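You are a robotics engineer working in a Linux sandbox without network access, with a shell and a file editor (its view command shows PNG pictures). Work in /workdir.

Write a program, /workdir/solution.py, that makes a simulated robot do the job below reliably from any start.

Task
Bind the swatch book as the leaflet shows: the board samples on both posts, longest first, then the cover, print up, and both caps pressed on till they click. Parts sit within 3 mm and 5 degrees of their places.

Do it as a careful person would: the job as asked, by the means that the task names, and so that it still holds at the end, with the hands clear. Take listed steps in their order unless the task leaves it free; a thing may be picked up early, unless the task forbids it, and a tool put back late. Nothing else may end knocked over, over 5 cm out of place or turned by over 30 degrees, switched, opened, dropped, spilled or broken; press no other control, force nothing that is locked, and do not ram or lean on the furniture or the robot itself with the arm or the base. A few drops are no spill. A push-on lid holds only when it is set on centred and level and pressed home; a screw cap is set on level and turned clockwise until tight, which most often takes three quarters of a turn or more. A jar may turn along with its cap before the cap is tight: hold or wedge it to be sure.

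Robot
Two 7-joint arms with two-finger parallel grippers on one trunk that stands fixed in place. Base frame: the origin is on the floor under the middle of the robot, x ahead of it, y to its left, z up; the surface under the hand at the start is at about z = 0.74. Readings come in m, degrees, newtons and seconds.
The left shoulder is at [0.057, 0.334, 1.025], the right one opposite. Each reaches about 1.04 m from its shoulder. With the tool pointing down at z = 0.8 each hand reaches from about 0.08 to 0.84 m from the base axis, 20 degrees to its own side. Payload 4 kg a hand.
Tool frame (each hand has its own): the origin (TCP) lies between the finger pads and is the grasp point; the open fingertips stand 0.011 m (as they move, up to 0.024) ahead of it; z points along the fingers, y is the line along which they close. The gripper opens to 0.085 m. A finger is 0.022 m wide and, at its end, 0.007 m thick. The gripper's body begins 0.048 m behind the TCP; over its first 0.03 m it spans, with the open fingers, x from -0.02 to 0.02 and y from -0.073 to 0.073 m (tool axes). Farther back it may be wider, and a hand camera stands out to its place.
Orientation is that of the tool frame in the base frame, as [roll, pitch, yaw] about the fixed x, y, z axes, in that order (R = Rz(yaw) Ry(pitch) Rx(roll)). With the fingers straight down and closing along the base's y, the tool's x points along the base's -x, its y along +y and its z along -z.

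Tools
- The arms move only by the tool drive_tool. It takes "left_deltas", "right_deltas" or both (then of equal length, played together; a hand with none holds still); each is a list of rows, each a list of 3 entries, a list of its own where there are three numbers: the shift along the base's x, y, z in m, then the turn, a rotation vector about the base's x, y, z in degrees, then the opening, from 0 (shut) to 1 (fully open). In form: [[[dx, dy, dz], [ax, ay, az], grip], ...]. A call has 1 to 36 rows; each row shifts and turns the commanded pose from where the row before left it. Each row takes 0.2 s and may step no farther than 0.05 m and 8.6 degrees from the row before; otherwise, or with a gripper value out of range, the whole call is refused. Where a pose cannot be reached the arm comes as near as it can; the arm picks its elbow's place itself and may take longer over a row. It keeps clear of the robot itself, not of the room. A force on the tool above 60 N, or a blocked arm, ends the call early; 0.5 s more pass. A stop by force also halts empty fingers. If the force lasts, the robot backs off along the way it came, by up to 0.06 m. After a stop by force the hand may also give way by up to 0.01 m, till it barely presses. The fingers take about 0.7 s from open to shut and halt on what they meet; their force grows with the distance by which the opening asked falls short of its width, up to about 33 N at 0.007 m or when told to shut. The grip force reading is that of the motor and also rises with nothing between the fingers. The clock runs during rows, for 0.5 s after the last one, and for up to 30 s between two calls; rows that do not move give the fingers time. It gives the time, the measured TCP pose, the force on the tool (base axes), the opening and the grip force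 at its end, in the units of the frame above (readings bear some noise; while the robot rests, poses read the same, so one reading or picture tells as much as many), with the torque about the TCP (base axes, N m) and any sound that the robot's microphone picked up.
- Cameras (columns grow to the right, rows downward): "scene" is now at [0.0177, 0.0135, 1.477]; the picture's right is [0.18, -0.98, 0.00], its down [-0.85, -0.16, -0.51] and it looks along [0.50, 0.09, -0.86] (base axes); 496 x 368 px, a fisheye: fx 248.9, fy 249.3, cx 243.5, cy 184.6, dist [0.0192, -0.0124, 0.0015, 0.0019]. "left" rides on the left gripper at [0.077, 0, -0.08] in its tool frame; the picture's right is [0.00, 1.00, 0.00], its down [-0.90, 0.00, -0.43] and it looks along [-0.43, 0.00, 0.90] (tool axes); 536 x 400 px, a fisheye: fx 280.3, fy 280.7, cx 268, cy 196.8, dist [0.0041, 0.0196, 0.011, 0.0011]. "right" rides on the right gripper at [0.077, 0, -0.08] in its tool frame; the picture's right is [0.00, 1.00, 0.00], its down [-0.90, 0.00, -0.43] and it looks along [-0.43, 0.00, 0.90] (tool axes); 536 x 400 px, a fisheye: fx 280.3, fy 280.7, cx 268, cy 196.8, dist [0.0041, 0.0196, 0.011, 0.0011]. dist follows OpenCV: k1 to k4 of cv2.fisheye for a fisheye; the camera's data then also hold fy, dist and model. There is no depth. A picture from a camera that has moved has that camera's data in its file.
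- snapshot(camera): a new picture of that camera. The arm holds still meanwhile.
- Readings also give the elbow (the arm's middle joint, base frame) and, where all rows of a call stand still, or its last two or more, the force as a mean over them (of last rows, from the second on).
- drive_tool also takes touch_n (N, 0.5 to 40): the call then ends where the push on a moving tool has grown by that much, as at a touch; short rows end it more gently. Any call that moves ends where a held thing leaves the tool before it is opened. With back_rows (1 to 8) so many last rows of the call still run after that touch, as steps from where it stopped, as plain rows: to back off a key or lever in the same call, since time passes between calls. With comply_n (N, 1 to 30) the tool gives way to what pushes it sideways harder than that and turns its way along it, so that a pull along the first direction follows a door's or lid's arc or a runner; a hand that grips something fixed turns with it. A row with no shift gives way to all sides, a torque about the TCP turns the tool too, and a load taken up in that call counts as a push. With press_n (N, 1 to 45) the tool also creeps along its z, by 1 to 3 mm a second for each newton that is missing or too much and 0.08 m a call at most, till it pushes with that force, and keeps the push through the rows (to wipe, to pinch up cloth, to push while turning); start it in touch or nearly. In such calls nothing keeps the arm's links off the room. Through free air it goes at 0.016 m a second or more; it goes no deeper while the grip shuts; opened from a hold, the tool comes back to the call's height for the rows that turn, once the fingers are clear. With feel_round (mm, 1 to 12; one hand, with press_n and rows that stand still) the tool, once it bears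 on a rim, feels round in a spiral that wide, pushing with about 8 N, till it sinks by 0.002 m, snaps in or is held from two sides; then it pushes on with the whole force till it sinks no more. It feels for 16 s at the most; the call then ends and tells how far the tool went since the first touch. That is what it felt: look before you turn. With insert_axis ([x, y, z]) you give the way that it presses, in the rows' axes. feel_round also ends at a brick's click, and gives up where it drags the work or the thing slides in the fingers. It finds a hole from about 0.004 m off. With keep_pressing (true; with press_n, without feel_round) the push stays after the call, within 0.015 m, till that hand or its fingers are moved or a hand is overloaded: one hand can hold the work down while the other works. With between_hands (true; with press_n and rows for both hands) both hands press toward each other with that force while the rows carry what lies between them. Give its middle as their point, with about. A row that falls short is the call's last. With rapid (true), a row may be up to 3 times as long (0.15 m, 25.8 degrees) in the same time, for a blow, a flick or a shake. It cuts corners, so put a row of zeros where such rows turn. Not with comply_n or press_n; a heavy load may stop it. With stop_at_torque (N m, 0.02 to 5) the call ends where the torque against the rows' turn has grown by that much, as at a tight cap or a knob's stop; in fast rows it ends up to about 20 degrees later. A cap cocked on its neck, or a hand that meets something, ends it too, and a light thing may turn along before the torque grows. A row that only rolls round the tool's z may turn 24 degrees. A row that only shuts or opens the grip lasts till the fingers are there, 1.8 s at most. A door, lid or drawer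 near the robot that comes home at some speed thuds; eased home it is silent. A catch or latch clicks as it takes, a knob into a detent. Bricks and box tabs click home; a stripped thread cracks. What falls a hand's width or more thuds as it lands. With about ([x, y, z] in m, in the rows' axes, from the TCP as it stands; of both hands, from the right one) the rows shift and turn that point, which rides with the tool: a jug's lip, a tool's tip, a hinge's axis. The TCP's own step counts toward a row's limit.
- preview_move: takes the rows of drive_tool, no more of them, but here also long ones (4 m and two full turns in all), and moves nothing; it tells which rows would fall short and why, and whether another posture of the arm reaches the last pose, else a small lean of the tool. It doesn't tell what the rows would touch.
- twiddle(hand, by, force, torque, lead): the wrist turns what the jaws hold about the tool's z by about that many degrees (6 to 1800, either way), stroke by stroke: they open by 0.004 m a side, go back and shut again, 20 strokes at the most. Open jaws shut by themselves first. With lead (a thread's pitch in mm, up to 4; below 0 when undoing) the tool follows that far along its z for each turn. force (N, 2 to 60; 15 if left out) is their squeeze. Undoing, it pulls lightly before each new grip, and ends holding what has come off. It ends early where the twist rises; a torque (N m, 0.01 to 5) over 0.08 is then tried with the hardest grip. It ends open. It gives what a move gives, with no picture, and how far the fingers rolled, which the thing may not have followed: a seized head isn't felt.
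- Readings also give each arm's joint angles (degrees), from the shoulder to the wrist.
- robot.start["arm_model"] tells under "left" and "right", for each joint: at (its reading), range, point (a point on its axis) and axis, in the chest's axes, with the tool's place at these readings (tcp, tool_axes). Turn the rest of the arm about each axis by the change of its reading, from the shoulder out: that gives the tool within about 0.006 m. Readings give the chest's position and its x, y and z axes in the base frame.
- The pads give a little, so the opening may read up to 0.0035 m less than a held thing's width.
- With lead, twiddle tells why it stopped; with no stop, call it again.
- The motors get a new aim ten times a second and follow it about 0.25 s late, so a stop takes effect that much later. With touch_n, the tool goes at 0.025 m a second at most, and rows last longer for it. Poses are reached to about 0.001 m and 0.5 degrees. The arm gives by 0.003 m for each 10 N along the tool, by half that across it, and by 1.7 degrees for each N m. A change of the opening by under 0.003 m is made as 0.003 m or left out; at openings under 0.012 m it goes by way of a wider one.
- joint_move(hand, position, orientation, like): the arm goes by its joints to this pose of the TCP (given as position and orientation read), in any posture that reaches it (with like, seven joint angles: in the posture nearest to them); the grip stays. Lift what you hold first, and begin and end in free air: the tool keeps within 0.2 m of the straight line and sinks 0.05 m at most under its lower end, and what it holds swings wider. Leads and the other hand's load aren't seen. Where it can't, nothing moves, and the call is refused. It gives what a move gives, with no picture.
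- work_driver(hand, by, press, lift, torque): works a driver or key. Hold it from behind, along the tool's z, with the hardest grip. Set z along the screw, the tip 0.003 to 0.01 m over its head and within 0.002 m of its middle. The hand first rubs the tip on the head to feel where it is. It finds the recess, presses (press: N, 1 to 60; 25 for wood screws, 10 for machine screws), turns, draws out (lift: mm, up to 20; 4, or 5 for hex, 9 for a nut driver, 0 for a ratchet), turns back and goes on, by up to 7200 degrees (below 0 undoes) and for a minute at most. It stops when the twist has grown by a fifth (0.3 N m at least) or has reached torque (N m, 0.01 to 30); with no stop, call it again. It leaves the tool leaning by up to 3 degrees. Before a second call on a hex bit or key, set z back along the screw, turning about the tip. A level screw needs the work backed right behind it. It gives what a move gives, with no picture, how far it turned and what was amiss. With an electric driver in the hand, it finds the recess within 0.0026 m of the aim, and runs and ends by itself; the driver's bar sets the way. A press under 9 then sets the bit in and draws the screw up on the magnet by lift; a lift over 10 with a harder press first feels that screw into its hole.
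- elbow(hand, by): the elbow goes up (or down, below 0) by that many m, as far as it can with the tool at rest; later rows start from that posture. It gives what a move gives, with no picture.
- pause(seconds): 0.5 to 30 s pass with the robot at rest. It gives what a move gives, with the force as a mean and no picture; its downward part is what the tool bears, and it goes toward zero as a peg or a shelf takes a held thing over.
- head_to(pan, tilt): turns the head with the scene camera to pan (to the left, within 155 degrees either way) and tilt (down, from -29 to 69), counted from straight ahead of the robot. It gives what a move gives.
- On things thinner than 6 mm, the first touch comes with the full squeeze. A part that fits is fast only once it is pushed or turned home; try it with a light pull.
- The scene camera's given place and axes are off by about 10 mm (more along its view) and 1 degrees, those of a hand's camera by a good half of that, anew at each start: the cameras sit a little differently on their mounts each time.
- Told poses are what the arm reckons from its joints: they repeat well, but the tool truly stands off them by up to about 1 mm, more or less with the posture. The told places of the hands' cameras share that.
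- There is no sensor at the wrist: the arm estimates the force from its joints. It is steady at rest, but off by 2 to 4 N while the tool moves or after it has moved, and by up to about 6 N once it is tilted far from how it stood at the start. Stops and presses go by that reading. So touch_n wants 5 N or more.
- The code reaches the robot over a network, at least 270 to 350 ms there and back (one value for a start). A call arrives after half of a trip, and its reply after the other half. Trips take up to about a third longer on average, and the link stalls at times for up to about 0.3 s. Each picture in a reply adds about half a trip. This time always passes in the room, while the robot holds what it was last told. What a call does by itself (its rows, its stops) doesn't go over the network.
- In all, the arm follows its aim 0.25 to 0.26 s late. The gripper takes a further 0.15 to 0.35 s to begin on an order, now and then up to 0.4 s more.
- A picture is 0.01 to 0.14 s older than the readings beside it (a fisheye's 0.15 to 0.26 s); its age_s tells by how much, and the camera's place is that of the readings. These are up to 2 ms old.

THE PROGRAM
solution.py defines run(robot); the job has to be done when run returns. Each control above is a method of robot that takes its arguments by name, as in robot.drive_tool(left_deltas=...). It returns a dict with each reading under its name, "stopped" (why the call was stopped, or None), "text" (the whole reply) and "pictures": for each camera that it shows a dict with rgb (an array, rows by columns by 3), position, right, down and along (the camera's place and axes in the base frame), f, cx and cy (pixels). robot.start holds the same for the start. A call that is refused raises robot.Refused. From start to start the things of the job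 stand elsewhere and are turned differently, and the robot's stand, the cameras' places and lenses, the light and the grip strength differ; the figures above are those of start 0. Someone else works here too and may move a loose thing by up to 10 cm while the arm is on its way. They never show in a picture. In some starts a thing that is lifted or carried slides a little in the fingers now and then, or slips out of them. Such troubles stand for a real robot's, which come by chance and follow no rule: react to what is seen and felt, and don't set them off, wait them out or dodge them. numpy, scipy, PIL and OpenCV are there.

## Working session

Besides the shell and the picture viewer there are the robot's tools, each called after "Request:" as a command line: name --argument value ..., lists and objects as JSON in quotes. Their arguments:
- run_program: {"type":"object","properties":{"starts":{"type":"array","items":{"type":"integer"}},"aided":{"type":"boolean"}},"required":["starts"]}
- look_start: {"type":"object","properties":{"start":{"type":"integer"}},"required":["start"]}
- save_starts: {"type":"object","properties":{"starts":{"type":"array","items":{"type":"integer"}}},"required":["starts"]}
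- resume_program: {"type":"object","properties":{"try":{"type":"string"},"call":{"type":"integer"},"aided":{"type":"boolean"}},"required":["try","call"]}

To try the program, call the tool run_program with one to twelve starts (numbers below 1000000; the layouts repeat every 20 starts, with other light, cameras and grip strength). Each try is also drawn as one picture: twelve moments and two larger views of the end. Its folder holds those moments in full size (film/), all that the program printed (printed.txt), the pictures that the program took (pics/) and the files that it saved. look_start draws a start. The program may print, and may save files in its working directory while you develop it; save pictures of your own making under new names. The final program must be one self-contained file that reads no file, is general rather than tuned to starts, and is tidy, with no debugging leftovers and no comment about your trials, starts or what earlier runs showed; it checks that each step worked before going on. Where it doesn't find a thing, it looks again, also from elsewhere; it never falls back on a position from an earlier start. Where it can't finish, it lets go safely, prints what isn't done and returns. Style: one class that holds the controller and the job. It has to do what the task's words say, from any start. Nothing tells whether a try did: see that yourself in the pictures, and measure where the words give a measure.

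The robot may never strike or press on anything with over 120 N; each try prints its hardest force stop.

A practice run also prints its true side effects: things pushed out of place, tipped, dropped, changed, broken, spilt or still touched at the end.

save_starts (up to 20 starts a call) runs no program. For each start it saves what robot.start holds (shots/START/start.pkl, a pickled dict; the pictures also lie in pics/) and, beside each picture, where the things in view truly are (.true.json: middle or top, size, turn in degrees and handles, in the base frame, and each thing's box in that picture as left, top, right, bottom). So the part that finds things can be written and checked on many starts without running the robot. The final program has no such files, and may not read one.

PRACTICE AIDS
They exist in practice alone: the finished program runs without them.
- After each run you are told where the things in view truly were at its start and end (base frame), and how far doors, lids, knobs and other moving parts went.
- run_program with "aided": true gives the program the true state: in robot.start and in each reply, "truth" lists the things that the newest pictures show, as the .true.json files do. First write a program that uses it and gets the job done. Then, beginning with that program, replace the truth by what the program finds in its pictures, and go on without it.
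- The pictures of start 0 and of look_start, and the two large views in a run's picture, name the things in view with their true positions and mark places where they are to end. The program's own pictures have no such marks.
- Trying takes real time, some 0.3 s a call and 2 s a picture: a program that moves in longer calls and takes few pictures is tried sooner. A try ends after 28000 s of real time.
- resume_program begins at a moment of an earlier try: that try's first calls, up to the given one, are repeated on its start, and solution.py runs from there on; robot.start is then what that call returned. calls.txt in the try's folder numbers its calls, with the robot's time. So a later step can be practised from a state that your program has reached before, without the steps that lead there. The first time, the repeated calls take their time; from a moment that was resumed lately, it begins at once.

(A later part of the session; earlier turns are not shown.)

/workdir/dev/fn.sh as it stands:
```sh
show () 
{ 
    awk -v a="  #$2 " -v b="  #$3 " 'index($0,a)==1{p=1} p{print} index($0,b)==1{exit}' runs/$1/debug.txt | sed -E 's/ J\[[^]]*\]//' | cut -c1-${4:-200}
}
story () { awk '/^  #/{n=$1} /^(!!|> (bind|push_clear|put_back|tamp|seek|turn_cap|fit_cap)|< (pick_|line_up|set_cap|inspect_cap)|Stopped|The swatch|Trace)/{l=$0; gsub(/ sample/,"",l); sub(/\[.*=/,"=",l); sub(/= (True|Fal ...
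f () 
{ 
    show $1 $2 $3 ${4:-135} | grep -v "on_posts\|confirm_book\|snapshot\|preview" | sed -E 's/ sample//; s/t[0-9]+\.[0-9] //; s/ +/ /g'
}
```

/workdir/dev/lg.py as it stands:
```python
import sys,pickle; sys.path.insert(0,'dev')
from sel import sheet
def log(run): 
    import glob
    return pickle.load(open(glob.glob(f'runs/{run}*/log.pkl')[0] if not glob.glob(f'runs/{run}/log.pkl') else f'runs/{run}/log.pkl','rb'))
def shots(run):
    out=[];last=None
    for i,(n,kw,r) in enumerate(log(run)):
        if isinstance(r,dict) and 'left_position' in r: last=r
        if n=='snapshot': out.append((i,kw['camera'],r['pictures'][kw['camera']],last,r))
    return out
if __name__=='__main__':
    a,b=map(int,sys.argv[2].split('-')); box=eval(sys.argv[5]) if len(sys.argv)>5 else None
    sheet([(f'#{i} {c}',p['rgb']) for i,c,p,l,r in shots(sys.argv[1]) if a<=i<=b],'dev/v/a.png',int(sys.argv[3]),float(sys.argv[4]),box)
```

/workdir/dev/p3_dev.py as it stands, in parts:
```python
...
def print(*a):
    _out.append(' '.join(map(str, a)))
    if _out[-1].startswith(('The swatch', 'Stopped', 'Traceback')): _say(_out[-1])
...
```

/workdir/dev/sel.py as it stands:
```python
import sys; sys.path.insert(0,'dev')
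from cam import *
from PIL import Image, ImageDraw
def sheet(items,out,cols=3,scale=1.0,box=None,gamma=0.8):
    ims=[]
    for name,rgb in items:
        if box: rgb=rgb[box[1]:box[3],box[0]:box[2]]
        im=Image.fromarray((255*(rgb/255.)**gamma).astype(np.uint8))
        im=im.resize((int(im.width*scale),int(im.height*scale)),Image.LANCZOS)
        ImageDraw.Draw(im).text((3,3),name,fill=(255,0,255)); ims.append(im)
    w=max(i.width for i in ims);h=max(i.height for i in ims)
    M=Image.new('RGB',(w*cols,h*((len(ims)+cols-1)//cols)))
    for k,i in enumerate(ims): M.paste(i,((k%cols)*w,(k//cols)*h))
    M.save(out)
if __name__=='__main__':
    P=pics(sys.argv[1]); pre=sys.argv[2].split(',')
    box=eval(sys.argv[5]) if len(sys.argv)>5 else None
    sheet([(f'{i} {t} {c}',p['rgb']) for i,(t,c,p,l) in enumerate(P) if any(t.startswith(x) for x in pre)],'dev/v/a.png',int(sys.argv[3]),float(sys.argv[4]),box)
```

```bash
cd /workdir && . dev/fn.sh; story 021_start20; f 021_start20 312 345 170; python3 dev/lg.py 021_start20 318-345 3 0.8
```

```text
#38 bind ;#48 pick  True;#48 !! DROP honeycomb at 161;#52 line_up False;#62 pick  False;#70 pick  False;#81 put_back ;#85 pick  False;#95 pick  True;#100 line_up True;#106 bind ;#116 pick Tru;#116 !! DROP double wall at 103;#120 line_up False;#133 pick Tru;#139 line_up True;#145 bind ;#156 pick  True;#158 !! DROP foam at 79;#162 line_up False;#175 put_back ;#179 pick  False;#189 pick  True;#195 line_up True;#201 bind ;#212 pick  True;#212 !! DROP red flute at 132;#216 line_up False;#228 put_back ;#232 pick  False;#242 pick  True;#247 line_up True;#253 bind ;#264 pick  True;#264 !! DROP grey chip at 170;#268 line_up False;#280 pick  True;#285 line_up True;#291 bind ;#302 pick  True;#304 !! DROP gold foil at 57;#308 line_up False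;#312 push_clear;#318 pick  False;#320 push_clear;#326 pick  False;#328 push_clear;#334 pick  False;#336 push_clear;#342 pick  False;#344 push_clear;#344 Stopped: the gold foil lies where the fi;
< find (gold foil, view) = [495.7, 55.0, 751.4] h-90.4 l7.4 e0.98 r1.00 s1.00 m0.16 
< caps_in (view) = ([484.8 -41.2 756.5]) 
> push_clear (gold foil, (([484.8, -41.2, 756.5] h0.0 l0.0, [-10. -10. -10.], [10. 10. 10.])))
 #313 r [494.5 -31. 839.8] [179.9 -0.2 89.6] F[ 1.3 -0.2 0.5] gap 0.0 
 #314 r [494.5 -31. 839.6] [179.9 -0.2 89.6] F[1.4 0. 0.5] gap 0.0 
 #315 r [495. -31. 808.3] [-179.9 0.3 89.7] F[1.6 0.4 0.7] gap 0.0 {'touch_n': 6} 
 #316 r [494.8 -30.9 808. ] [179.9 -0.2 89.7] F[ 1.6 -0.1 -0.1] gap 0.0 
 #317 r [494.8 -31. 786.6] [180. -0.2 89.6] F[0.4 0.1 1.3] gap 0.0 {'touch_n': 6} ["stopped in row 7 (right hand): the force on the tool changed by as much as
 #318 r [494.2 -30.5 840.5] [179.9 -0.2 89.7] F[ 2.7 0.4 -0.8] gap 0.0 
< push_clear (gold foil, (([484.8, -41.2, 756.5] h0.0 l0.0, [-10. -10. -10.], [10. 10. 10.]))) = None 
< pick_board (gold foil, view) = False 
 #319 r [495.9 54.2 839. ] [-179.9 0.2 89.3] F[ 3.3 0. -1.2] gap 62.4 
< find (gold foil, view) = [495.7, 55.1, 751.4] h-90.4 l7.3 e0.97 r1.00 s1.00 m0.17 
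< caps_in (view) = ([484.3 -41.9 756.1]) 
> push_clear (gold foil, (([484.3, -41.9, 756.1] h0.0 l0.0, [-10. -10. -10.], [10. 10. 10.])))
 #321 r [487.1 -30.2 840. ] [179.9 -0.1 89.5] F[ 0.9 -0.5 -1. ] gap 0.0 
 #322 r [486.7 -31.4 840. ] [-180. 0. 89.5] F[ 1.2 -0.4 -0.5] gap 0.0 
 #323 r [486.6 -30.3 807.9] [-180. 0. 89.9] F[ 2.1 -1. -0.3] gap 0.0 {'touch_n': 6} 
 #324 r [486.3 -31.4 808.4] [180. 0. 89.4] F[ 1.6 -0.6 -0.4] gap 0.0 
 #325 r [486.2 -31. 786.8] [180. 0. 89.4] F[1.2 0.2 1.6] gap 0.0 {'touch_n': 6} ["stopped in row 7 (right hand): the force on the tool changed by as much as
 #326 r [486.1 -30.8 839.6] [180. 0. 89.4] F[1.5 0.8 0.9] gap 0.0 
< push_clear (gold foil, (([484.3, -41.9, 756.1] h0.0 l0.0, [-10. -10. -10.], [10. 10. 10.]))) = None 
< pick_board (gold foil, view) = False 
 #327 r [496.1 55.4 840. ] [-179.8 0.2 89.9] F[0.7 0.2 0.5] gap 62.4 
< find (gold foil, view) = [495.8, 55.3, 751.3] h-90.4 l7.4 e0.97 r1.00 s1.00 m0.17 
< caps_in (view) = ([484.5 -41.5 756.1]) 
> push_clear (gold foil, (([484.5, -41.5, 756.1] h0.0 l0.0, [-10. -10. -10.], [10. 10. 10.])))
 #329 r [478.4 -30.5 839.8] [179.9 0. 89.4] F[ 1.6 -0.1 -1.1] gap 0.0 
 #330 r [478.4 -30.5 839.8] [179.9 0. 89.9] F[ 1.4 -0.2 -0.8] gap 0.0 
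 #331 r [478.8 -30.5 807.9] [-180. 0.1 89.4] F[ 1.2 -0.6 0.7] gap 0.0 {'touch_n': 6} 
 #332 r [478.9 -30.5 808.2] [179.9 0.1 89.4] F[ 1.3 -0.6 0.8] gap 0.0 
 #333 r [479.4 -29.9 786.7] [-179.6 -0.1 89.4] F[-0.3 -0.4 2. ] gap 0.0 {'touch_n': 6} ["stopped in row 8 (right hand): the force on the tool changed by as m
 #334 r [479.3 -29.6 840.2] [-179.7 -0.2 89.4] F[1. 1.1 0.4] gap 0.0 
< push_clear (gold foil, (([484.5, -41.5, 756.1] h0.0 l0.0, [-10. -10. -10.], [10. 10. 10.]))) = None 
< pick_board (gold foil, view) = False 
 #335 r [495.8 55. 838.9] [-179.8 0. 89.8] F[ 1.2 -1.9 -0.5] gap 62.4 
< find (gold foil, view) = [495.9, 54.9, 751.5] h-90.4 l7.2 e0.97 r1.00 s1.00 m0.16 
< caps_in (view) = ([484.7 -42. 756.3]) 
> push_clear (gold foil, (([484.7, -42.0, 756.3] h0.0 l0.0, [-10. -10. -10.], [10. 10. 10.])))
 #337 r [470.6 -31.5 840.4] [179.9 -0.2 89.4] F[ 2.6 0.7 -0.6] gap 0.0 
 #338 r [471.1 -30.4 840.2] [-180. -0.1 89.9] F[ 3.1 0.3 -0.4] gap 0.0 
 #339 r [470.4 -31.3 808.1] [179.7 0.1 89.4] F[ 2.1 -0.6 -0.2] gap 0.0 {'touch_n': 6} 
 #340 r [471. -30.6 808.1] [-179.8 -0.1 89.9] F[ 1.6 -0.7 -0.4] gap 0.0 
 #341 r [471.3 -30.2 784.1] [179.8 0.1 89.4] F[1.1 0.4 0.6] gap 0.0 {'touch_n': 6} ["stopped in row 8 (right hand): the force on the tool changed by as much as
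 #342 r [471.1 -30.2 840.9] [-180. 0.1 89.5] F[ 2.2 -0.8 -0.1] gap 0.0 
< push_clear (gold foil, (([484.7, -42.0, 756.3] h0.0 l0.0, [-10. -10. -10.], [10. 10. 10.]))) = None 
< pick_board (gold foil, view) = False 
 #343 r [495.7 55.2 838.6] [-179.8 0.2 89.4] F[ 1.8 -1.6 -0.2] gap 61.9 
< find (gold foil, view) = [496.1, 54.7, 751.3] h-90.4 l7.4 e0.97 r1.00 s1.00 m0.16 
< caps_in (view) = ([484.9 -43. 755.3]) 
> push_clear (gold foil, (([484.9, -43.0, 755.3] h0.0 l0.0, [-10. -10. -10.], [10. 10. 10.])))
Stopped: the gold foil lies where the fingers can't take it. Not done: the gold foil sample on the posts, the cover on the posts, the inner cap pressed home, the o
 #345 r [ 399.6 -421.5 1020.2] [179.6 -0.1 89.9] F[ 1.4 -0.3 -2.1] gap 61.9 
```

View /workdir/dev/v/a.png

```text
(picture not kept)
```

```bash
cd /workdir && . dev/fn.sh; story 021_start31 | sed 's/.*fit_cap_on.*fit_cap_on/.../' ; grep -n "inspect_cap\|pick_cap\|turn_cap\|DROP cap\|cap_on\|measure_hold" runs/021_start31/debug.txt | tail -60 | cut -c1-170
```

```text
... -0.028);#530 inspect_cap = ([570.7, -96.3, 748.9] ;#537 pick_cap True;#537 turn_cap ;#556 put_back ;#564 inspect_cap = ([571.1, -97.1, 748.9] ;#571 pick_cap True;#571 turn_cap ;#588 inspect_cap = ([344.4, -89.2, 756.9] ;#596 pick_cap True;#596 turn_cap ;#608 inspect_cap = ([347.8, 87.2, 756.9] h;#615 pick_cap True;#615 turn_cap ;#626 inspect_cap = ([344.2, 7.9, 755.7] h1;#633 pick_cap True;#633 turn_cap ;#644 inspect_cap = ([336.5, -132.2, 757.0];#651 pick_cap True;#651 turn_cap ;#670 put_back ;#678 inspect_cap = ([332.6, -131.2, 757.0];#685 pick_cap True;#685 turn_cap ;#701 inspect_cap = ([440.2, -214.0, 755.6];#708 pick_cap True;#710 seek ;#718 line_up False;#718 put_back ;#722 set_cap -0.028) = None ;#730 inspect_cap = None ;#742 inspect_cap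 = ([377.5, 104.5, 755.6] ;#749 pick_cap True;#751 !! DROP cap at 43;#755 line_up False;#755 set_cap -0.028) = None ;#765 inspect_cap = ([385.6, 175.1, 756.9] ;#772 pick_cap True;#772 turn_cap ;#786 Stopped: a cap wouldn't go onto its post;
837:< cap_on (0.028) = False 
843:< inspect_cap ([365.6 122.5 819.4]) = ([366.1, 122.9, 755.6] h-0.0 l0.5, view) 
852:< pick_cap ([366.1, 122.9, 755.6] h-0.0 l0.5, view) = True 
855:< measure_hold (view) = True [0.0, 0.4, -19.0] h104.9 l0.4
860:< measure_hold (view) = True [-0.5, 0.5, -18.3] h104.9 l0.8
875:< cap_on (0.028) = True 
890:< cap_on (0.028) = True 
891:< fit_cap_on (0.028) = None 
892:> fit_cap_on (-0.028)
908:< inspect_cap ([566.7 -96.3 750. ]) = ([570.7, -96.3, 748.9] h179.2 l91.4, view) 
917:< pick_cap ([570.7, -96.3, 748.9] h179.2 l91.4, view) = True 
918:> turn_cap (view)
920:< measure_hold (view) = True [4.6, 0.6, -21.2] h0.1 l156.9
945:< turn_cap (view) = None 
951:< inspect_cap ([571.6 -96.3 747.5]) = ([571.1, -97.1, 748.9] h166.7 l91.4, view) 
960:< pick_cap ([571.1, -97.1, 748.9] h166.7 l91.4, view) = True 
961:> turn_cap (view)
963:< measure_hold (view) = True [5.5, 0.5, -21.4] h0.1 l156.3
976:< turn_cap (view) = None 
982:< inspect_cap ([346.8 -90.6 758.3]) = ([344.4, -89.2, 756.9] h-108.2 l79.5, view) 
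992:< pick_cap ([344.4, -89.2, 756.9] h-108.2 l79.5, view) = True 
993:> turn_cap (view)
995:< measure_hold (view) = False [-0.3, -0.2, -19.9] h174.7 l64.7
1002:< turn_cap (view) = None 
1009:< inspect_cap ([343.8  89.  762.2]) = ([347.8, 87.2, 756.9] h0.2 l89.7, view) 
1018:< pick_cap ([347.8, 87.2, 756.9] h0.2 l89.7, view) = True 
1019:> turn_cap (view)
1021:< measure_hold (view) = False [0.6, 0.2, -21.1] h179.6 l74.9
1028:< turn_cap (view) = None 
1034:< inspect_cap ([344.2   5.5 760.4]) = ([344.2, 7.9, 755.7] h179.6 l168.9, view) 
1043:< pick_cap ([344.2, 7.9, 755.7] h179.6 l168.9, view) = True 
1044:> turn_cap (view)
1046:< measure_hold (view) = True [-3.1, 0.5, -18.9] h109.0 l162.7
1052:< turn_cap (view) = None 
1059:< inspect_cap ([ 336.1 -134.4  764.4]) = ([336.5, -132.2, 757.0] h91.2 l90.0, view) 
1068:< pick_cap ([336.5, -132.2, 757.0] h91.2 l90.0, view) = True 
1069:> turn_cap (view)
1071:< measure_hold (view) = True [-2.2, 0.5, -19.2] h179.6 l59.8
1096:< turn_cap (view) = None 
1102:< inspect_cap ([ 335.9 -131.   759.4]) = ([332.6, -131.2, 757.0] h97.0 l90.3, view) 
1111:< pick_cap ([332.6, -131.2, 757.0] h97.0 l90.3, view) = True 
1112:> turn_cap (view)
1114:< measure_hold (view) = True [-4.0, 0.6, -19.7] h179.3 l59.6
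1126:< turn_cap (view) = None 
1132:< inspect_cap ([ 440.8 -215.2  765.1]) = ([440.2, -214.0, 755.6] h0.0 l0.7, view) 
1141:< pick_cap ([440.2, -214.0, 755.6] h0.0 l0.7, view) = True 
1144:< measure_hold (view) = True [-0.3, 0.6, -19.5] h89.9 l0.8
1159:< measure_hold (view) = False [-0.3, 0.6, -19.5] h89.9 l0.8
1173:< cap_on (-0.028) = False 
1181:< inspect_cap ([378.3 114.6 821.4]) = None 
1198:< inspect_cap ([376.4 103.8 754.8]) = ([377.5, 104.5, 755.6] h-0.0 l0.4, view) 
1207:< pick_cap ([377.5, 104.5, 755.6] h-0.0 l0.4, view) = True 
1210:< measure_hold (view) = True [0.0, 0.3, -19.1] h89.9 l1.3
1213:!! DROP cap at 43
1224:< cap_on (-0.028) = False 
1235:< inspect_cap ([413.  176.3 822.4]) = ([385.6, 175.1, 756.9] h2.3 l89.9, view) 
1244:< pick_cap ([385.6, 175.1, 756.9] h2.3 l89.9, view) = True 
1245:> turn_cap (view)
1247:< measure_hold (view) = True [0.4, 0.4, -18.9] h-180.0 l74.9
1261:< turn_cap (view) = None 
```

```bash
cd /workdir && . dev/fn.sh; f 021_start31 530 560 150; show 021_start31 540 556 220 | grep preview | head -8; python3 - <<'EOF'
import sys; sys.path.insert(0,'dev')
import lg
for i,(n,kw,r) in enumerate(lg.log('021_start31')):
    if n=='snapshot' and 525<i<735:
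        print(i,[(t['centre'],t['yaw'],t.get('tilt')) for t in r.get('truth',[]) if t['name'].startswith('post cap') and abs(t['centre'][2]-0.804)>0.002])
EOF
```

```text
< caps_in (view, 0.6) = ([570.5 -95.9 749.8]) 
< inspect_cap ([566.7 -96.3 750. ]) = ([570.7, -96.3, 748.9] h179.2 l91.4, view) 
< caps_in (view) = ([567.9 -96.3 750.1]) 
 #532 r [534.6 -96.1 839.9] [179.4 -60.3 0.5] F[1.4 0.9 0.2] gap 30.1 
 #533 r [533.3 -95.6 774.9] [-179.8 -60.1 -0.1] F[ 1.6 0.8 -0.2] gap 30.1 {'touch_n': 6} 
 #534 r [533.6 -96.7 775.3] [-179.7 -60.2 -0.2] F[ 1.7 0.8 -0.2] gap 30.4 
 #535 r [555.5 -96. 761.6] [-179.9 -59.6 0. ] F[-0.7 -0.4 -0.2] gap 30.4 {'touch_n': 6} 
 #536 r [555.4 -95.8 761.5] [-179.9 -59.7 0. ] F[-1.1 0. 0.2] gap 17.6 
 #537 r [554.7 -96.3 840.1] [-179.9 -59.7 0. ] F[ 1. 0.1 -0.5] gap 17.6 
< pick_cap ([570.7, -96.3, 748.9] h179.2 l91.4, view) = True 
> turn_cap (view)
< measure_hold (view) = True [4.6, 0.6, -21.2] h0.1 l156.9
> put_back ()
 #557 r [555.9 -95.8 839.4] [-179.8 -59.7 -0.1] F[ 0.3 0. -1.1] gap 17.6 
 #558 r [555.6 -95.7 761.8] [-180. -59.7 0.1] F[1.6 1.3 0.6] gap 17.6 {'touch_n': 6} 
 #559 r [555.7 -95.8 762.2] [-179.9 -59.6 0. ] F[1.6 1. 0.9] gap 30.1 
 #560 r [538.4 -95.8 840.9] [-179.9 -59.6 -0.1] F[ 1. 0.4 -0.1] gap 30.1 
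  #540 preview_move  ['right hand would fall short: row 2, 3, 4, 5, 6, 7, 8 (row 2: joint 4, 6 at its end (1 is at the shoulder); short by 0.113 m and 0.0 degrees; another posture of the arm re']
  #541 preview_move  ['right hand would fall short: row 1, 2, 3, 4, 5, 6, 7, 8 (row 1: joint 4 at its end (1 is at the shoulder); short by 0.025 m and 0.0 degrees; another posture of the arm re']
  #542 preview_move  ['right hand would fall short: row 1, 2, 3, 4, 5, 6, 7, 8 (row 1: joint 4 at its end (1 is at the shoulder); short by 0.008 m and 0.0 degrees; another posture of the arm re']
  #543 preview_move  ['right hand would fall short: row 2, 3, 4, 5, 6, 7, 8 (row 2: joint 4 at its end (1 is at the shoulder); short by 0.104 m and 0.0 degrees; another posture of the arm reach']
  #544 preview_move  ['right hand would fall short: row 1, 2, 3, 4, 5, 6, 7, 8 (row 1: joint 4, 6 at its end (1 is at the shoulder); short by 0.01 m and 0.0 degrees; another posture of the arm ']
  #545 preview_move  ['right hand would fall short: row 2, 3, 4, 5 (row 2: joint 4, 6 at its end (1 is at the shoulder); short by 0.078 m and 0.0 degrees; another posture of the arm reaches the']
  #546 preview_move  ['right hand would fall short: row 2, 3, 4, 5 (row 2: joint 4 at its end (1 is at the shoulder); short by 0.115 m and 0.0 degrees; no clear posture reaches the last pose fr']
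  #547 preview_move  ['right hand would fall short: row 1, 2, 3, 4, 5 (row 1: joint 4, 6 at its end (1 is at the shoulder); short by 0.02 m and 0.0 degrees; no clear posture reaches the last po']
526 [([0.571, -0.096, 0.749], 89.0, 90)]
528 [([0.571, -0.096, 0.749], 89.0, 90)]
530 [([0.571, -0.096, 0.749], 89.0, 90)]
538 [([0.571, -0.096, 0.827], 89.0, 90)]
562 [([0.571, -0.097, 0.749], 91.0, 90)]
564 [([0.571, -0.097, 0.749], 91.0, 90)]
572 [([0.571, -0.097, 0.826], 94.0, 90)]
586 [([0.347, -0.087, 0.757], 91.0, 90)]
588 [([0.347, -0.087, 0.757], 91.0, 90)]
597 [([0.345, -0.087, 0.821], 82.0, 91)]
606 [([0.345, 0.088, 0.757], -90.0, 90)]
608 [([0.345, 0.088, 0.757], -90.0, 90)]
616 [([0.345, 0.087, 0.82], -90.0, 90)]
624 [([0.344, 0.009, 0.755], -171.0, 180)]
626 [([0.344, 0.009, 0.755], -171.0, 180)]
634 [([0.344, 0.009, 0.819], -171.0, 180)]
642 [([0.337, -0.132, 0.757], -180.0, 90)]
644 [([0.337, -0.132, 0.757], -180.0, 90)]
652 [([0.336, -0.131, 0.821], -172.0, 90)]
676 [([0.333, -0.131, 0.757], -173.0, 90)]
678 [([0.333, -0.131, 0.757], -173.0, 90)]
686 [([0.333, -0.131, 0.82], -169.0, 90)]
699 [([0.439, -0.214, 0.755], 2.0, 0)]
701 [([0.439, -0.214, 0.755], 2.0, 0)]
710 [([0.425, -0.006, 0.825], 9.0, 6)]
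712 [([0.428, 0.057, 0.918], 7.0, 12)]
714 [([0.375, -0.135, 0.96], 2.0, 0)]
716 [([0.41, 0.023, 0.996], -90.0, 0)]
718 [([0.372, 0.142, 0.824], 1.0, 31)]
725 [([0.377, 0.105, 0.755], 2.0, 0)]
728 [([0.377, 0.105, 0.755], 2.0, 0)]
730 [([0.377, 0.105, 0.755], 2.0, 0)]
732 [([0.377, 0.105, 0.755], 2.0, 0)]
```

```bash
cd /workdir && python3 dev/lg.py 021_start31 584-634 4 0.75
```

```text
(no output)
```

View /workdir/dev/v/a.png

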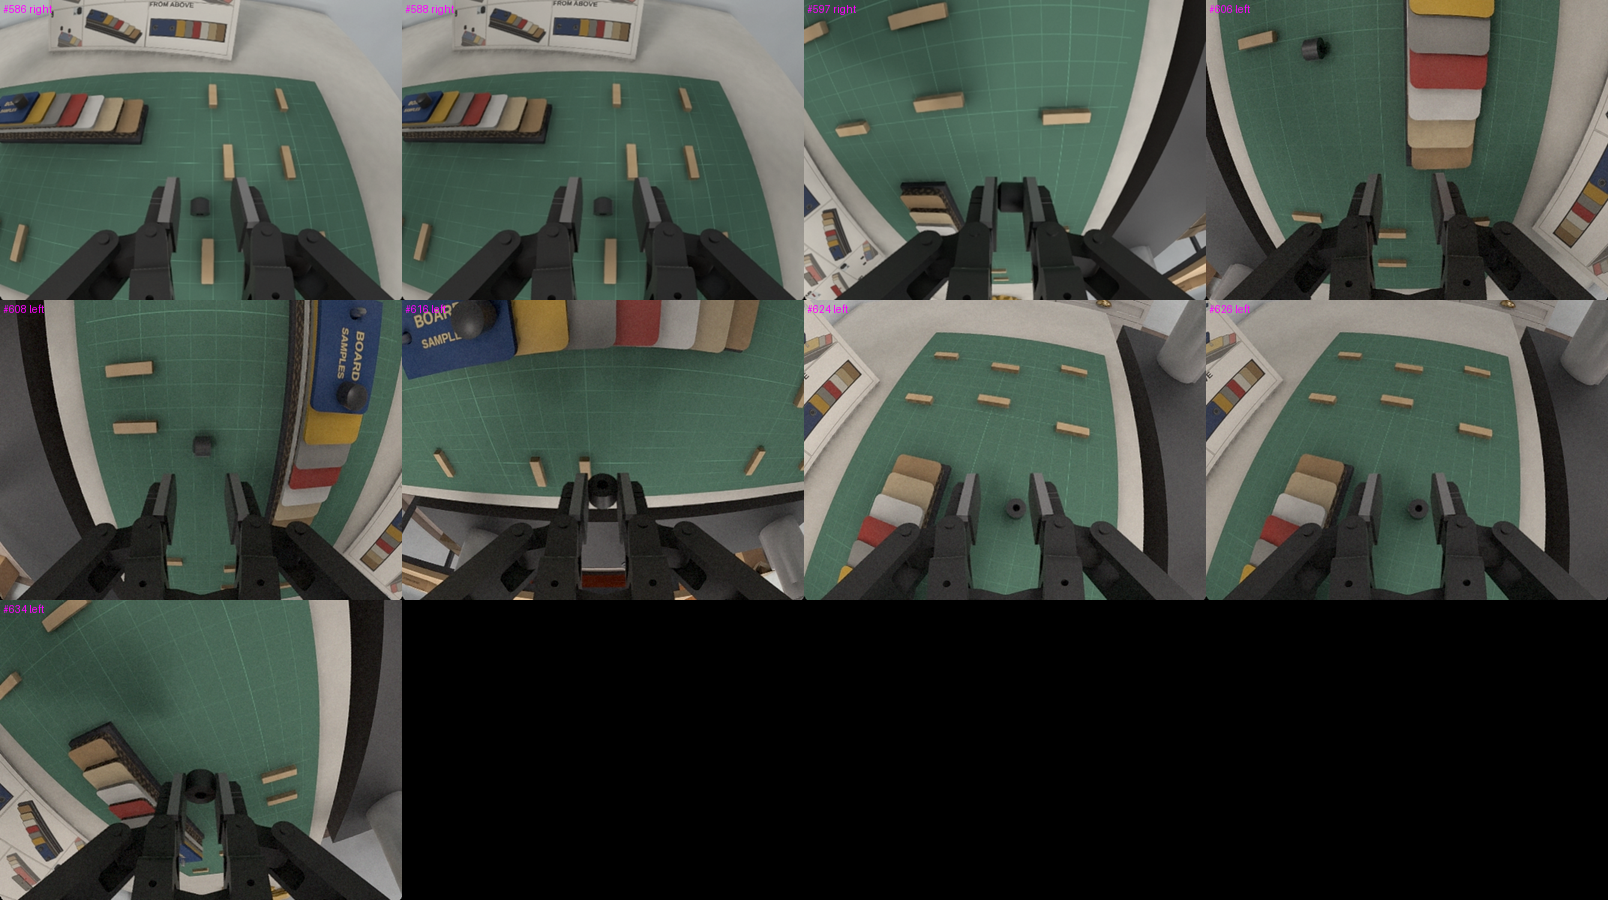

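```bash
cd /workdir && . dev/fn.sh; awk '/^  #57[3-9] /,/^  #597 /' runs/021_start31/debug.txt | grep -v "snapshot" | cut -c1-330; echo ....; awk '/^  #617 /,/^  #634 /' runs/021_start31/debug.txt | grep -v snapshot | cut -c1-330
```

```text
  #573 preview_move  ['right hand would fall short: row 2, 3, 4, 5, 6, 7, 8 (row 2: joint 4, 6 at its end (1 is at the shoulder); short by 0.096 m and 0.0 degrees; another posture of the arm re']
  #574 preview_move  ['right hand would fall short: row 2, 3, 4, 5, 6, 7, 8 (row 2: joint 4, 6 at its end (1 is at the shoulder); short by 0.035 m and 0.0 degrees; another posture of the arm re']
  #575 preview_move  ['right hand would fall short: row 1, 2, 3, 4, 5, 6, 7, 8 (row 1: joint 4 at its end (1 is at the shoulder); short by 0.006 m and 0.0 degrees; another posture of the arm re']
  #576 preview_move  ['right hand would fall short: row 2, 3, 4, 5, 6, 7, 8 (row 2: joint 4 at its end (1 is at the shoulder); short by 0.102 m and 0.0 degrees; another posture of the arm reach']
  #577 preview_move  ['right hand would fall short: row 1, 2, 3, 4, 5, 6, 7, 8 (row 1: joint 4, 6 at its end (1 is at the shoulder); short by 0.018 m and 0.0 degrees; another posture of the arm']
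  #578 preview_move  ['right hand would fall short: row 1, 2, 3, 4, 5, 6, 7, 8 (row 1: joint 4 at its end (1 is at the shoulder); short by 0.029 m and 0.0 degrees; another posture of the arm re']
  #579 preview_move  ['right hand would fall short: row 2, 3, 4, 5 (row 2: joint 4, 6 at its end (1 is at the shoulder); short by 0.091 m and 0.0 degrees; another posture of the arm reaches the']
  #580 preview_move  ['every row is in reach']
  #581 t990.0 r [331.6 -90.8 798.3] [-179.9  -60.1   -0.2] F[ 1.2  0.9 -0.9] gap 17.9 J[68, 64, -28, 143, -80, -89, -20]  
  #582 t992.6 r [331.  -90.1 773.4] [-179.9  -60.2   -0.2] F[ 2.4 -0.3 -0.9] gap 17.9 J[68, 69, -26, 141, -78, -89, -23] {'touch_n': 6} 
  #583 t993.8 r [331.  -90.1 773.3] [179.1 -60.3   0.6] F[ 1.9  0.6 -0.5] gap 30.1 J[69, 69, -26, 141, -79, -89, -23]  
  #584 t995.5 r [313.3 -90.2 839.5] [179.1 -59.9   0.7] F[ 2.3  0.2 -1.2] gap 30.1 J[69, 56, -33, 144, -89, -87, -15]  
< turn_cap (view) = None 
  #585 t996.8 r [314.4 -90.6 839.6] [178.9 -59.3   1.7] F[ 1.4  0.5 -0.9] gap 30.1 J[59, 64, -49, 145, -89, -102, -14]  ['right hand out of reach, approached as far as the arm can: row 1 (row 1: joint 4 at its end (1 is at the shoulder); short by 0.006 m and 5.0 degrees)']
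  #587 t998.6 r [314.8 -90.3 839.7] [179.5 -58.9   1.6] F[0.6 0.1 0.1] gap 30.1 J[52, 73, -62, 145, -91, -117, -15]  ['right hand out of reach, approached as far as the arm can: row 1 (row 1: joint 4, 6 at its end (1 is at the shoulder); short by 0.002 m and 5.0 degrees)']
< caps_in (view, 0.6) = ([344.8 -87.1 756.9]) 
< inspect_cap ([346.8 -90.6 758.3]) = ([344.4, -89.2, 756.9] h-108.2 l79.5, view) 
< caps_in (view) = ([346.6 -88.2 752.2]) 
  #589 preview_move  ['every row is in reach']
  #590 t1008.7 r [ 342.9 -100.9  839.4] [179.8  14.9 -94.8] F[2.9 1.1 0.4] gap 30.1 J[-21, 59, -85, 127, -110, -54, -16]  
  #591 t1011.0 r [ 343.2 -101.6  800.4] [-179.8   15.   -95.1] F[1.3 0.3 1.5] gap 30.1 J[-19, 62, -79, 129, -100, -50, -22] {'touch_n': 6} 
  #592 t1012.3 r [ 344.1 -100.   800.3] [-179.8   15.   -95.1] F[0.5 0.  1.3] gap 30.1 J[-19, 62, -79, 129, -100, -50, -22]  
  #593 t1013.5 r [ 343.1 -101.6  800.4] [179.9  14.9 -94.8] F[ 0.2 -0.4  1. ] gap 30.1 J[-19, 62, -79, 129, -101, -50, -21]  
  #594 t1015.7 r [343.  -93.6 775.6] [179.9  14.9 -94.8] F[ 2.1 -0.2  0.9] gap 30.1 J[-16, 64, -74, 129, -95, -49, -25] {'touch_n': 6} 
  #595 t1017.1 r [343.8 -93.9 775.9] [179.9  14.9 -95.3] F[ 1.4 -0.9  1.1] gap 15.2 J[-16, 64, -74, 129, -95, -48, -26]  
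  #596 t1018.8 r [343.5 -94.1 840.1] [179.9  14.9 -95.3] F[ 1.6 -0.3  0.2] gap 15.2 J[-20, 58, -85, 126, -109, -54, -17]  
< pick_cap ([344.4, -89.2, 756.9] h-108.2 l79.5, view) = True 
> turn_cap (view)
....
  #617 preview_move  ['left hand would fall short: row 6, 7 (row 6: joint 4 at its end (1 is at the shoulder); short by 0.001 m and 21.0 degrees; another posture of the arm reaches the last pos']
  #618 preview_move  ['every row is in reach']
  #619 t1070.3 l [343.3  21.4 795.8] [-179.9  -59.9  -90. ] F[-0.5  1.   4.3] gap 17.6 J[-16, 63, -32, 135, 69, -34, 25]  
  #620 t1072.9 l [344.4  23.4 771.3] [-179.9  -59.9  -90. ] F[-1.2  0.1  4.8] gap 17.6 J[-15, 67, -29, 133, 69, -36, 29] {'touch_n': 6} 
  #621 t1074.4 l [344.4  23.4 771.3] [-179.9  -59.9  -90. ] F[-1.3  0.   4.9] gap 30.1 J[-15, 67, -29, 133, 69, -36, 29]  
  #622 t1076.1 l [344.2  40.  838.9] [-179.9  -59.8  -90. ] F[-0.9  1.1  4.7] gap 30.1 J[-22, 56, -36, 136, 79, -31, 12]  
< turn_cap (view) = None 
  #623 t1077.9 l [350.4  31.2 839. ] [179.4 -55.6 -76.3] F[-2.6  0.4  3.6] gap 30.1 J[-15, 54, -38, 145, 39, -38, 36]  ['left hand out of reach, approached as far as the arm can: row 3 (row 3: joint 4 at its end (1 is at the shoulder); short by 0.003 m and 5.0 degrees)']
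  #625 t1079.5 l [350.6  31.1 839.8] [179.3 -55.6 -75.7] F[-2.2  0.5  3.6] gap 30.1 J[-19, 56, -44, 145, 31, -36, 44]  ['left hand out of reach, approached as far as the arm can: row 1 (row 1: joint 4 at its end (1 is at the shoulder); short by 0.001 m and 6.0 degrees)']
< caps_in (view, 0.6) = ([344.5   7.6 755.5]) 
< inspect_cap ([344.2   5.5 760.4]) = ([344.2, 7.9, 755.7] h179.6 l168.9, view) 
< caps_in (view) = ([344.7  10.  758.6]) 
  #627 preview_move  ['every row is in reach']
  #628 t1087.8 l [342.2  -0.2 839.8] [ 179.7   15.2 -110. ] F[-0.9  0.   1.2] gap 30.1 J[38, 42, -32, 96, 36, 64, 24]  
  #629 t1090.2 l [341.    0.9 799.6] [-179.6   15.  -109.9] F[ 1.3 -0.5  2.4] gap 30.1 J[39, 46, -30, 99, 39, 58, 20] {'touch_n': 6} 
  #630 t1091.4 l [342.    0.9 800.7] [ 180.    14.7 -109.9] F[ 0.7  2.1 -0.2] gap 30.1 J[38, 46, -30, 98, 38, 58, 21]  
  #631 t1093.6 l [343.3   6.6 776. ] [ 179.8   15.2 -110.5] F[ 0.2 -1.3  1.2] gap 30.1 J[39, 48, -29, 100, 40, 55, 20] {'touch_n': 6} 
  #632 t1095.1 l [343.3   6.5 776.2] [ 179.8   15.1 -110.5] F[ 0.2 -1.2  1.3] gap 17.9 J[39, 48, -29, 100, 40, 55, 20]  
  #633 t1096.7 l [343.2   6.2 839.8] [ 179.7   15.1 -110.5] F[-0.8 -0.6  0.2] gap 17.9 J[37, 42, -32, 97, 36, 63, 25]  
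< pick_cap ([344.2, 7.9, 755.7] h179.6 l168.9, view) = True 
> turn_cap (view)
```

```bash
cd /workdir && python3 - <<'EOF'
import glob,re,os
for d in sorted(glob.glob('runs/0[012]*')):
    if not os.path.exists(d+'/debug.txt') or d<'runs/009': continue
    L=open(d+'/debug.txt').read().split('\n'); out=[]; n=0; inturn=False; oor=0
    for l in L:
        if l.startswith('  #'):
            n=int(l.split()[0][1:])
            if 'out of reach' in l: oor+=1; out.append(f'OOR#{n}')
        if l.startswith('> fit_cap_on'): out.append('|')
        m=re.match(r'< inspect_cap .* = \(\[.*\] h(\S+) l(\S+),',l)
        if m: out.append(f'l{float(m[2]):.0f}')
        if l.startswith('> turn_cap'): inturn=True
        if inturn and l.startswith('< measure_hold'): out.append(f"T#{n}({'ok' if '= True' in l else 'NO'} {l.split()[-1]})")
        if inturn and l.startswith('> put_back'): out.append('PB')
        if l.startswith('< turn_cap'): inturn=False
        if l.startswith('!! DROP cap'): out.append('drop')
    if any(o[0] in 'TO' for o in out): print(d[5:],' '.join(out))
EOF
```

```text
010_start46 | l1 | l180 T#236(NO l164.6) l86 T#267(ok l73.3) l0 l0
012_start42 OOR#129
013_start44 OOR#110 OOR#112 OOR#117 OOR#119 OOR#134 OOR#136 OOR#140 OOR#142
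016_start42 | l0 drop l0 | l0 drop l0 T#482(ok l15.3) l0
016_start44 OOR#213 | l0 drop l0 | l0 drop l1
017_start0 OOR#35 OOR#66 OOR#68
017_start2 OOR#48 OOR#49 OOR#51
019_start12 OOR#153 | l0 drop l0 | l0 T#535(NO l29.7) l0 drop l0 T#693(ok l14.5) l0
020_start18 OOR#356 OOR#358 | l0 drop l0 | l1 drop l1
020_start26 | l0 l0 drop l88 T#502(ok l74.6) OOR#508 OOR#510 OOR#512 OOR#514 OOR#516 l1 | l180 T#574(NO l165.0) drop l87 T#597(ok l72.6) l0
020_start4 | l0 drop l142 T#497(NO l142.2) l90 T#515(ok l60.2) l0 | l0 drop l92 T#591(NO l62.4) l0
021_start31 | l0 drop l0 | l91 T#538(ok l156.9) PB l91 T#572(ok l156.3) OOR#585 OOR#587 l80 T#597(NO l64.7) l90 T#616(NO l74.9) OOR#623 OOR#625 l169 T#634(ok l162.7) OOR#640 l90 T#652(ok l59.8) PB l90 T#686(ok l59.6) l1 OOR#715 OOR#719 OOR#727 OOR#729 OOR#731 OOR#733 l0 drop l90 T#773(ok l74.9)
021_start45 | l0 drop l90 T#442(ok l75.7) l0 | l0 drop l0
```

```bash
cd /workdir && g(){ echo "== $1"; awk -v a="  #$2 " -v b="  #$3 " 'index($0,a)==1{p=1} p{print} index($0,b)==1{exit}' runs/$1/debug.txt | grep -v "snapshot\|confirm_book\|on_posts" | sed -E 's/ F\[[^]]*\]//; s/ \(1 is at the shoulder\)//; s/approached as far as the arm can//; s/ +/ /g' | cut -c1-215; }; g 019_start12 151 155; g 020_start18 354 360; g 020_start26 504 518; g 021_start31 708 735; g 017_start0 33 36
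```

```text
== 019_start12
 #151 t280.2 r [492.9 173.2 839.6] [179.9 0.3 89.9] gap 52.0 J[44, 61, -16, 46, 15, 75, 34] 
< measure_hold (view) = True [2.4, 0.7, -26.9] h0.4 l16.4
 #153 t282.8 r [496.5 181. 833.3] [179.8 13.1 89.5] gap 52.0 J[53, 81, -10, 2, 19, 108, 38] ['right hand out of reach, : row 3 (row 3: joint 4 at its end; short by 0.003 m and 3.0 degrees)']
< line_up ([0.0, 0.0, 59.0] h0.0 l0.0) = False [498.5, 174.1, 748.0] h-90.0 l0.0
> put_back ()
 #154 t286.9 r [ 347.9 -100.1 839.7] [179.7 0.1 92. ] gap 52.0 J[27, 27, -16, 118, 13, 37, 41] 
 #155 t290.5 r [ 348.3 -100.2 782.2] [-179.9 0.2 91.5] gap 49.2 J[29, 35, -12, 120, 16, 27, 38] {'touch_n': 6} ['stopped in row 13 (right hand): the held thing left the tool; the commanded pose is now the measured o
== 020_start18
 #354 t635.4 l [454.2 138.9 772.2] [179.9 0.7 89.8] gap 4.1 J[46, 43, 31, 109, -36, 38, -83] 
 #355 t637.1 l [454. 138. 839.4] [179.8 0.8 89.8] gap 4.1 J[50, 36, 36, 106, -29, 47, -88] 
> put_back ()
 #356 t641.0 l [ 443.1 -204.6 838. ] [-160.2 0. 87.2] gap 4.1 J[48, 81, 26, 2, -41, 111, -138] ['left hand out of reach, : row 12 (row 12: joint 4 at its end; short by 0.004 m and 0.0 degrees)']
 #357 t642.4 l [ 443.1 -205. 838.4] [-160.3 0. 87.2] gap 12.7 J[48, 81, 26, 2, -41, 111, -138] 
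 #358 t643.7 l [ 444.3 -204. 844.7] [-160.4 0.1 87.3] gap 12.7 J[48, 80, 26, 1, -41, 112, -139] ['left hand out of reach, : row 1 (row 1: joint 4 at its end; short by 0.014 m and 0.0 degrees)']
< put_back () = None 
< pick_board (gold foil sample, view) = False 
 #359 t649.0 l [ 399.5 419.8 1019.9] [-179.6 0.1 90.2] gap 12.7 J[27, 10, 49, 104, -8, 70, -66] 
 #360 t651.4 r [ 440.4 -232.1 896.7] [-179.8 0.2 87.4] gap 61.6 J[6, 23, -12, 109, 6, 49, 67] 
== 020_start26
 #504 t882.6 l [386.8 132.7 795.5] [179.9 -60.1 -90.1] gap 17.6 J[-24, 57, -16, 126, 107, -46, -2] 
 #505 t885.2 l [386.7 131.6 771.7] [179.9 -60.1 -90.1] gap 17.6 J[-24, 61, -16, 125, 105, -45, 2] {'touch_n': 6} 
 #506 t886.7 l [386.7 131.6 771.7] [-179.1 -59.9 -91. ] gap 29.6 J[-24, 61, -16, 125, 104, -45, 3] 
 #507 t888.3 l [386.6 148.6 840.6] [-179.6 -59.7 -90.2] gap 29.6 J[-26, 49, -15, 127, 112, -51, -10] 
< turn_cap (view) = None 
 #508 t890.6 l [396.8 131.8 840. ] [-179.7 -51.6 -66.1] gap 29.6 J[-32, 48, -37, 145, 48, -31, 29] ['left hand out of reach, : row 5 (row 5: joint 4 at its end; short by 0.004 m and 6.0 degrees)']
 #510 t892.2 l [397. 131.8 840.8] [-179.8 -51.6 -65.5] gap 29.6 J[-35, 50, -42, 145, 41, -29, 36] ['left hand out of reach, : row 1 (row 1: joint 4 at its end; short by 0.001 m and 6.0 degrees)']
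< caps_in (view, 0.6) = () 
< caps_in (view, 0.75) = () 
< inspect_cap ([386.1 114.6 761.7]) = None 
 #512 t896.9 l [397.7 131.5 841.1] [179.7 -51.6 -64.8] gap 29.6 J[-37, 52, -45, 145, 36, -27, 40] ['left hand out of reach, : row 1 (row 1: joint 4 at its end; short by 0.005 m and 6.0 degrees)']
< caps_in (view, 0.85) = () 
 #514 t899.9 l [397.5 132.2 841.6] [179.7 -51.6 -64.8] gap 29.6 J[-38, 52, -47, 145, 34, -26, 42] ['left hand out of reach, : row 1 (row 1: joint 4 at its end; short by 0.011 m and 6.0 degrees)']
< caps_in (view, 0.85) = () 
 #516 t903.0 l [398.8 133.1 842.7] [179.2 -51.2 -64. ] gap 29.6 J[-40, 53, -50, 145, 28, -24, 47] ['left hand out of reach, : row 1 (row 1: joint 4 at its end; short by 0.012 m and 6.0 degrees)']
 #517 t905.6 r [ 428. -135.1 981.1] [-179.9 0. 89.9] gap 62.4 J[16, 19, -16, 96, 6, 65, 57] 
== 021_start31
 #708 t1216.5 r [ 440.1 -213.9 839.6] [179.7 -0.1 90.1] gap 17.9 J[37, 30, 28, 114, 159, -41, -86] 
< pick_cap ([440.2, -214.0, 755.6] h0.0 l0.7, view) = True 
 #709 t1219.8 r [423.3 -2.9 844.6] [178. 5.8 97.7] gap 17.9 J[62, 40, 26, 93, 167, -52, -115] ['stopped in row 12 (right hand): the arm was blocked (hand on the other arm); the commanded pose is now the measured one
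< measure_hold (view) = True [-0.3, 0.6, -19.5] h89.9 l0.8
< find (back, view) = None 
> seek (back)
 #711 t1223.1 r [425.2 60.2 938.6] [173.6 9.5 94.6] gap 17.9 J[74, 41, 39, 76, 166, -72, -123] ['stopped in row 8 (right hand): the arm was blocked (hand on the other arm); the commanded pose is now the measured one
< find (back, view, False) = None 
 #713 t1226.7 r [ 375.6 -134.3 979.9] [-179.9 0.2 90.4] gap 17.9 J[73, 17, 52, 106, 166, -65, -105] 
< find (back, view, False) = None 
 #715 t1230.8 r [ 410.4 24. 1015.7] [180. 0.2 -1.6] gap 17.9 J[82, 67, 115, 78, 110, -118, -176] ['right hand out of reach, : row 13 (row 13: joint 6, 7 at its end; short by 0.011 m and 6.0 degrees)']
< find (back, view, False) = [447.1, 171.5, 794.1] h-89.8 l0.3 e0.98 r0.90 s0.85 m0.18 
< seek (back) = None 
 #717 t1234.8 r [372.1 142.4 839.8] [179.9 -0.5 90.2] gap 17.9 J[91, 70, 84, 79, 110, -88, -103] 
< measure_hold (view) = False [-0.3, 0.6, -19.5] h89.9 l0.8
< line_up ([-28.0, 0.0, 67.5] h0.0 l0.0) = False [446.6, 173.5, 748.0] h-89.8 l0.0
> put_back ()
 #719 t1236.7 r [377.8 114.7 840.6] [-179.7 1. 90.4] gap 17.9 J[90, 69, 84, 82, 112, -88, -99] ['right hand out of reach, : row 2 (row 2: the arm would meet the other arm; short by 0.023 m and 0.0 degrees)']
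 #720 t1238.1 r [377.8 114.3 840.2] [-179.6 1.3 90.3] gap 30.1 J[90, 69, 84, 82, 112, -88, -100] 
 #721 t1239.5 r [379.8 112.3 859.9] [-179.5 0.4 90.4] gap 30.1 J[90, 67, 85, 82, 114, -89, -99] 
 #722 t1240.9 r [378.7 113.3 860.1] [-179.5 0.8 90.7] gap 30.1 J[90, 68, 86, 81, 113, -90, -99] 
< put_back () = None 
< set_cap (-0.028) = None 
 #723 t1242.6 r [444.1 191.1 849.3] [179.5 0. 89.5] gap 30.1 J[78, 72, 81, 54, 110, -93, -115] 
 #724 t1243.8 r [446.5 192.7 850. ] [-180. 0.1 90. ] gap 30.1 J[77, 72, 81, 53, 110, -94, -115] 
< find (back, view) = [445.6, 173.9, 789.9] h-89.8 l0.6 e1.00 r0.45 s0.51 m0.28 
< cap_on (-0.028) = False 
 #726 t1246.5 r [434.8 4.8 899.6] [178.8 -1.8 88.7] gap 29.1 J[83, 62, 91, 92, 116, -89, -82] ['stopped in row 7 (right hand): the arm was blocked (hand on the other arm); the commanded pose is now the measured one'
 #727 t1250.0 l [386.3 -12.1 879.4] [-175.5 -43.7 -36. ] gap 30.1 J[10, 65, -85, 136, -65, -89, 64] ['left hand out of reach, : row 6 (row 6: the arm would meet the other arm; short by 0.004 m and 6.0 degrees)']
 #729 t1251.5 l [385.9 -12. 879.2] [-175.6 -43.7 -36.1] gap 30.1 J[10, 65, -85, 136, -65, -89, 64] ['left hand out of reach, : row 1 (row 1: the arm would meet the other arm; short by 0.006 m and 6.0 degrees)']
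< caps_in (view, 0.6) = () 
< caps_in (view, 0.75) = () 
< inspect_cap ([378.3 114.6 821.4]) = None 
 #731 t1257.1 l [385.9 -12. 879.2] [-175.6 -43.7 -36.1] gap 30.1 J[10, 65, -85, 136, -65, -89, 64] ['left hand out of reach, : row 1 (row 1: the arm would meet the other arm; short by 0.008 m and 6.0 degrees)']
< caps_in (view, 0.85) = () 
 #733 t1260.6 l [385.9 -12. 879.2] [-175.6 -43.7 -36. ] gap 30.1 J[10, 65, -85, 136, -65, -89, 64] ['left hand out of reach, : row 1 (row 1: the arm would meet the other arm; short by 0.022 m and 6.0 degrees)']
 #734 t1262.6 r [ 376.2 -135.1 980.9] [180. 0.2 89.9] gap 30.1 J[88, 49, 104, 106, 133, -89, -66] 
== 017_start0
 #33 t92.0 r [386.7 42.7 811.4] [-179.8 49.8 90.2] gap 62.1 J[61, 74, -1, 40, 23, 111, 27] 
 #34 t93.4 r [387.2 58.7 839.8] [-179.9 49.8 90.1] gap 62.1 J[62, 75, -1, 33, 24, 117, 30] 
< turn_cover_over (view) = None 
 #35 t95.0 r [387.2 56.3 844.1] [179.9 46.9 80.7] gap 62.1 J[63, 75, 19, 31, 3, 118, 30] ['right hand out of reach, : row 2 (row 2: joint 6 at its end; short by 0.001 m and 3.0 degrees)']
```

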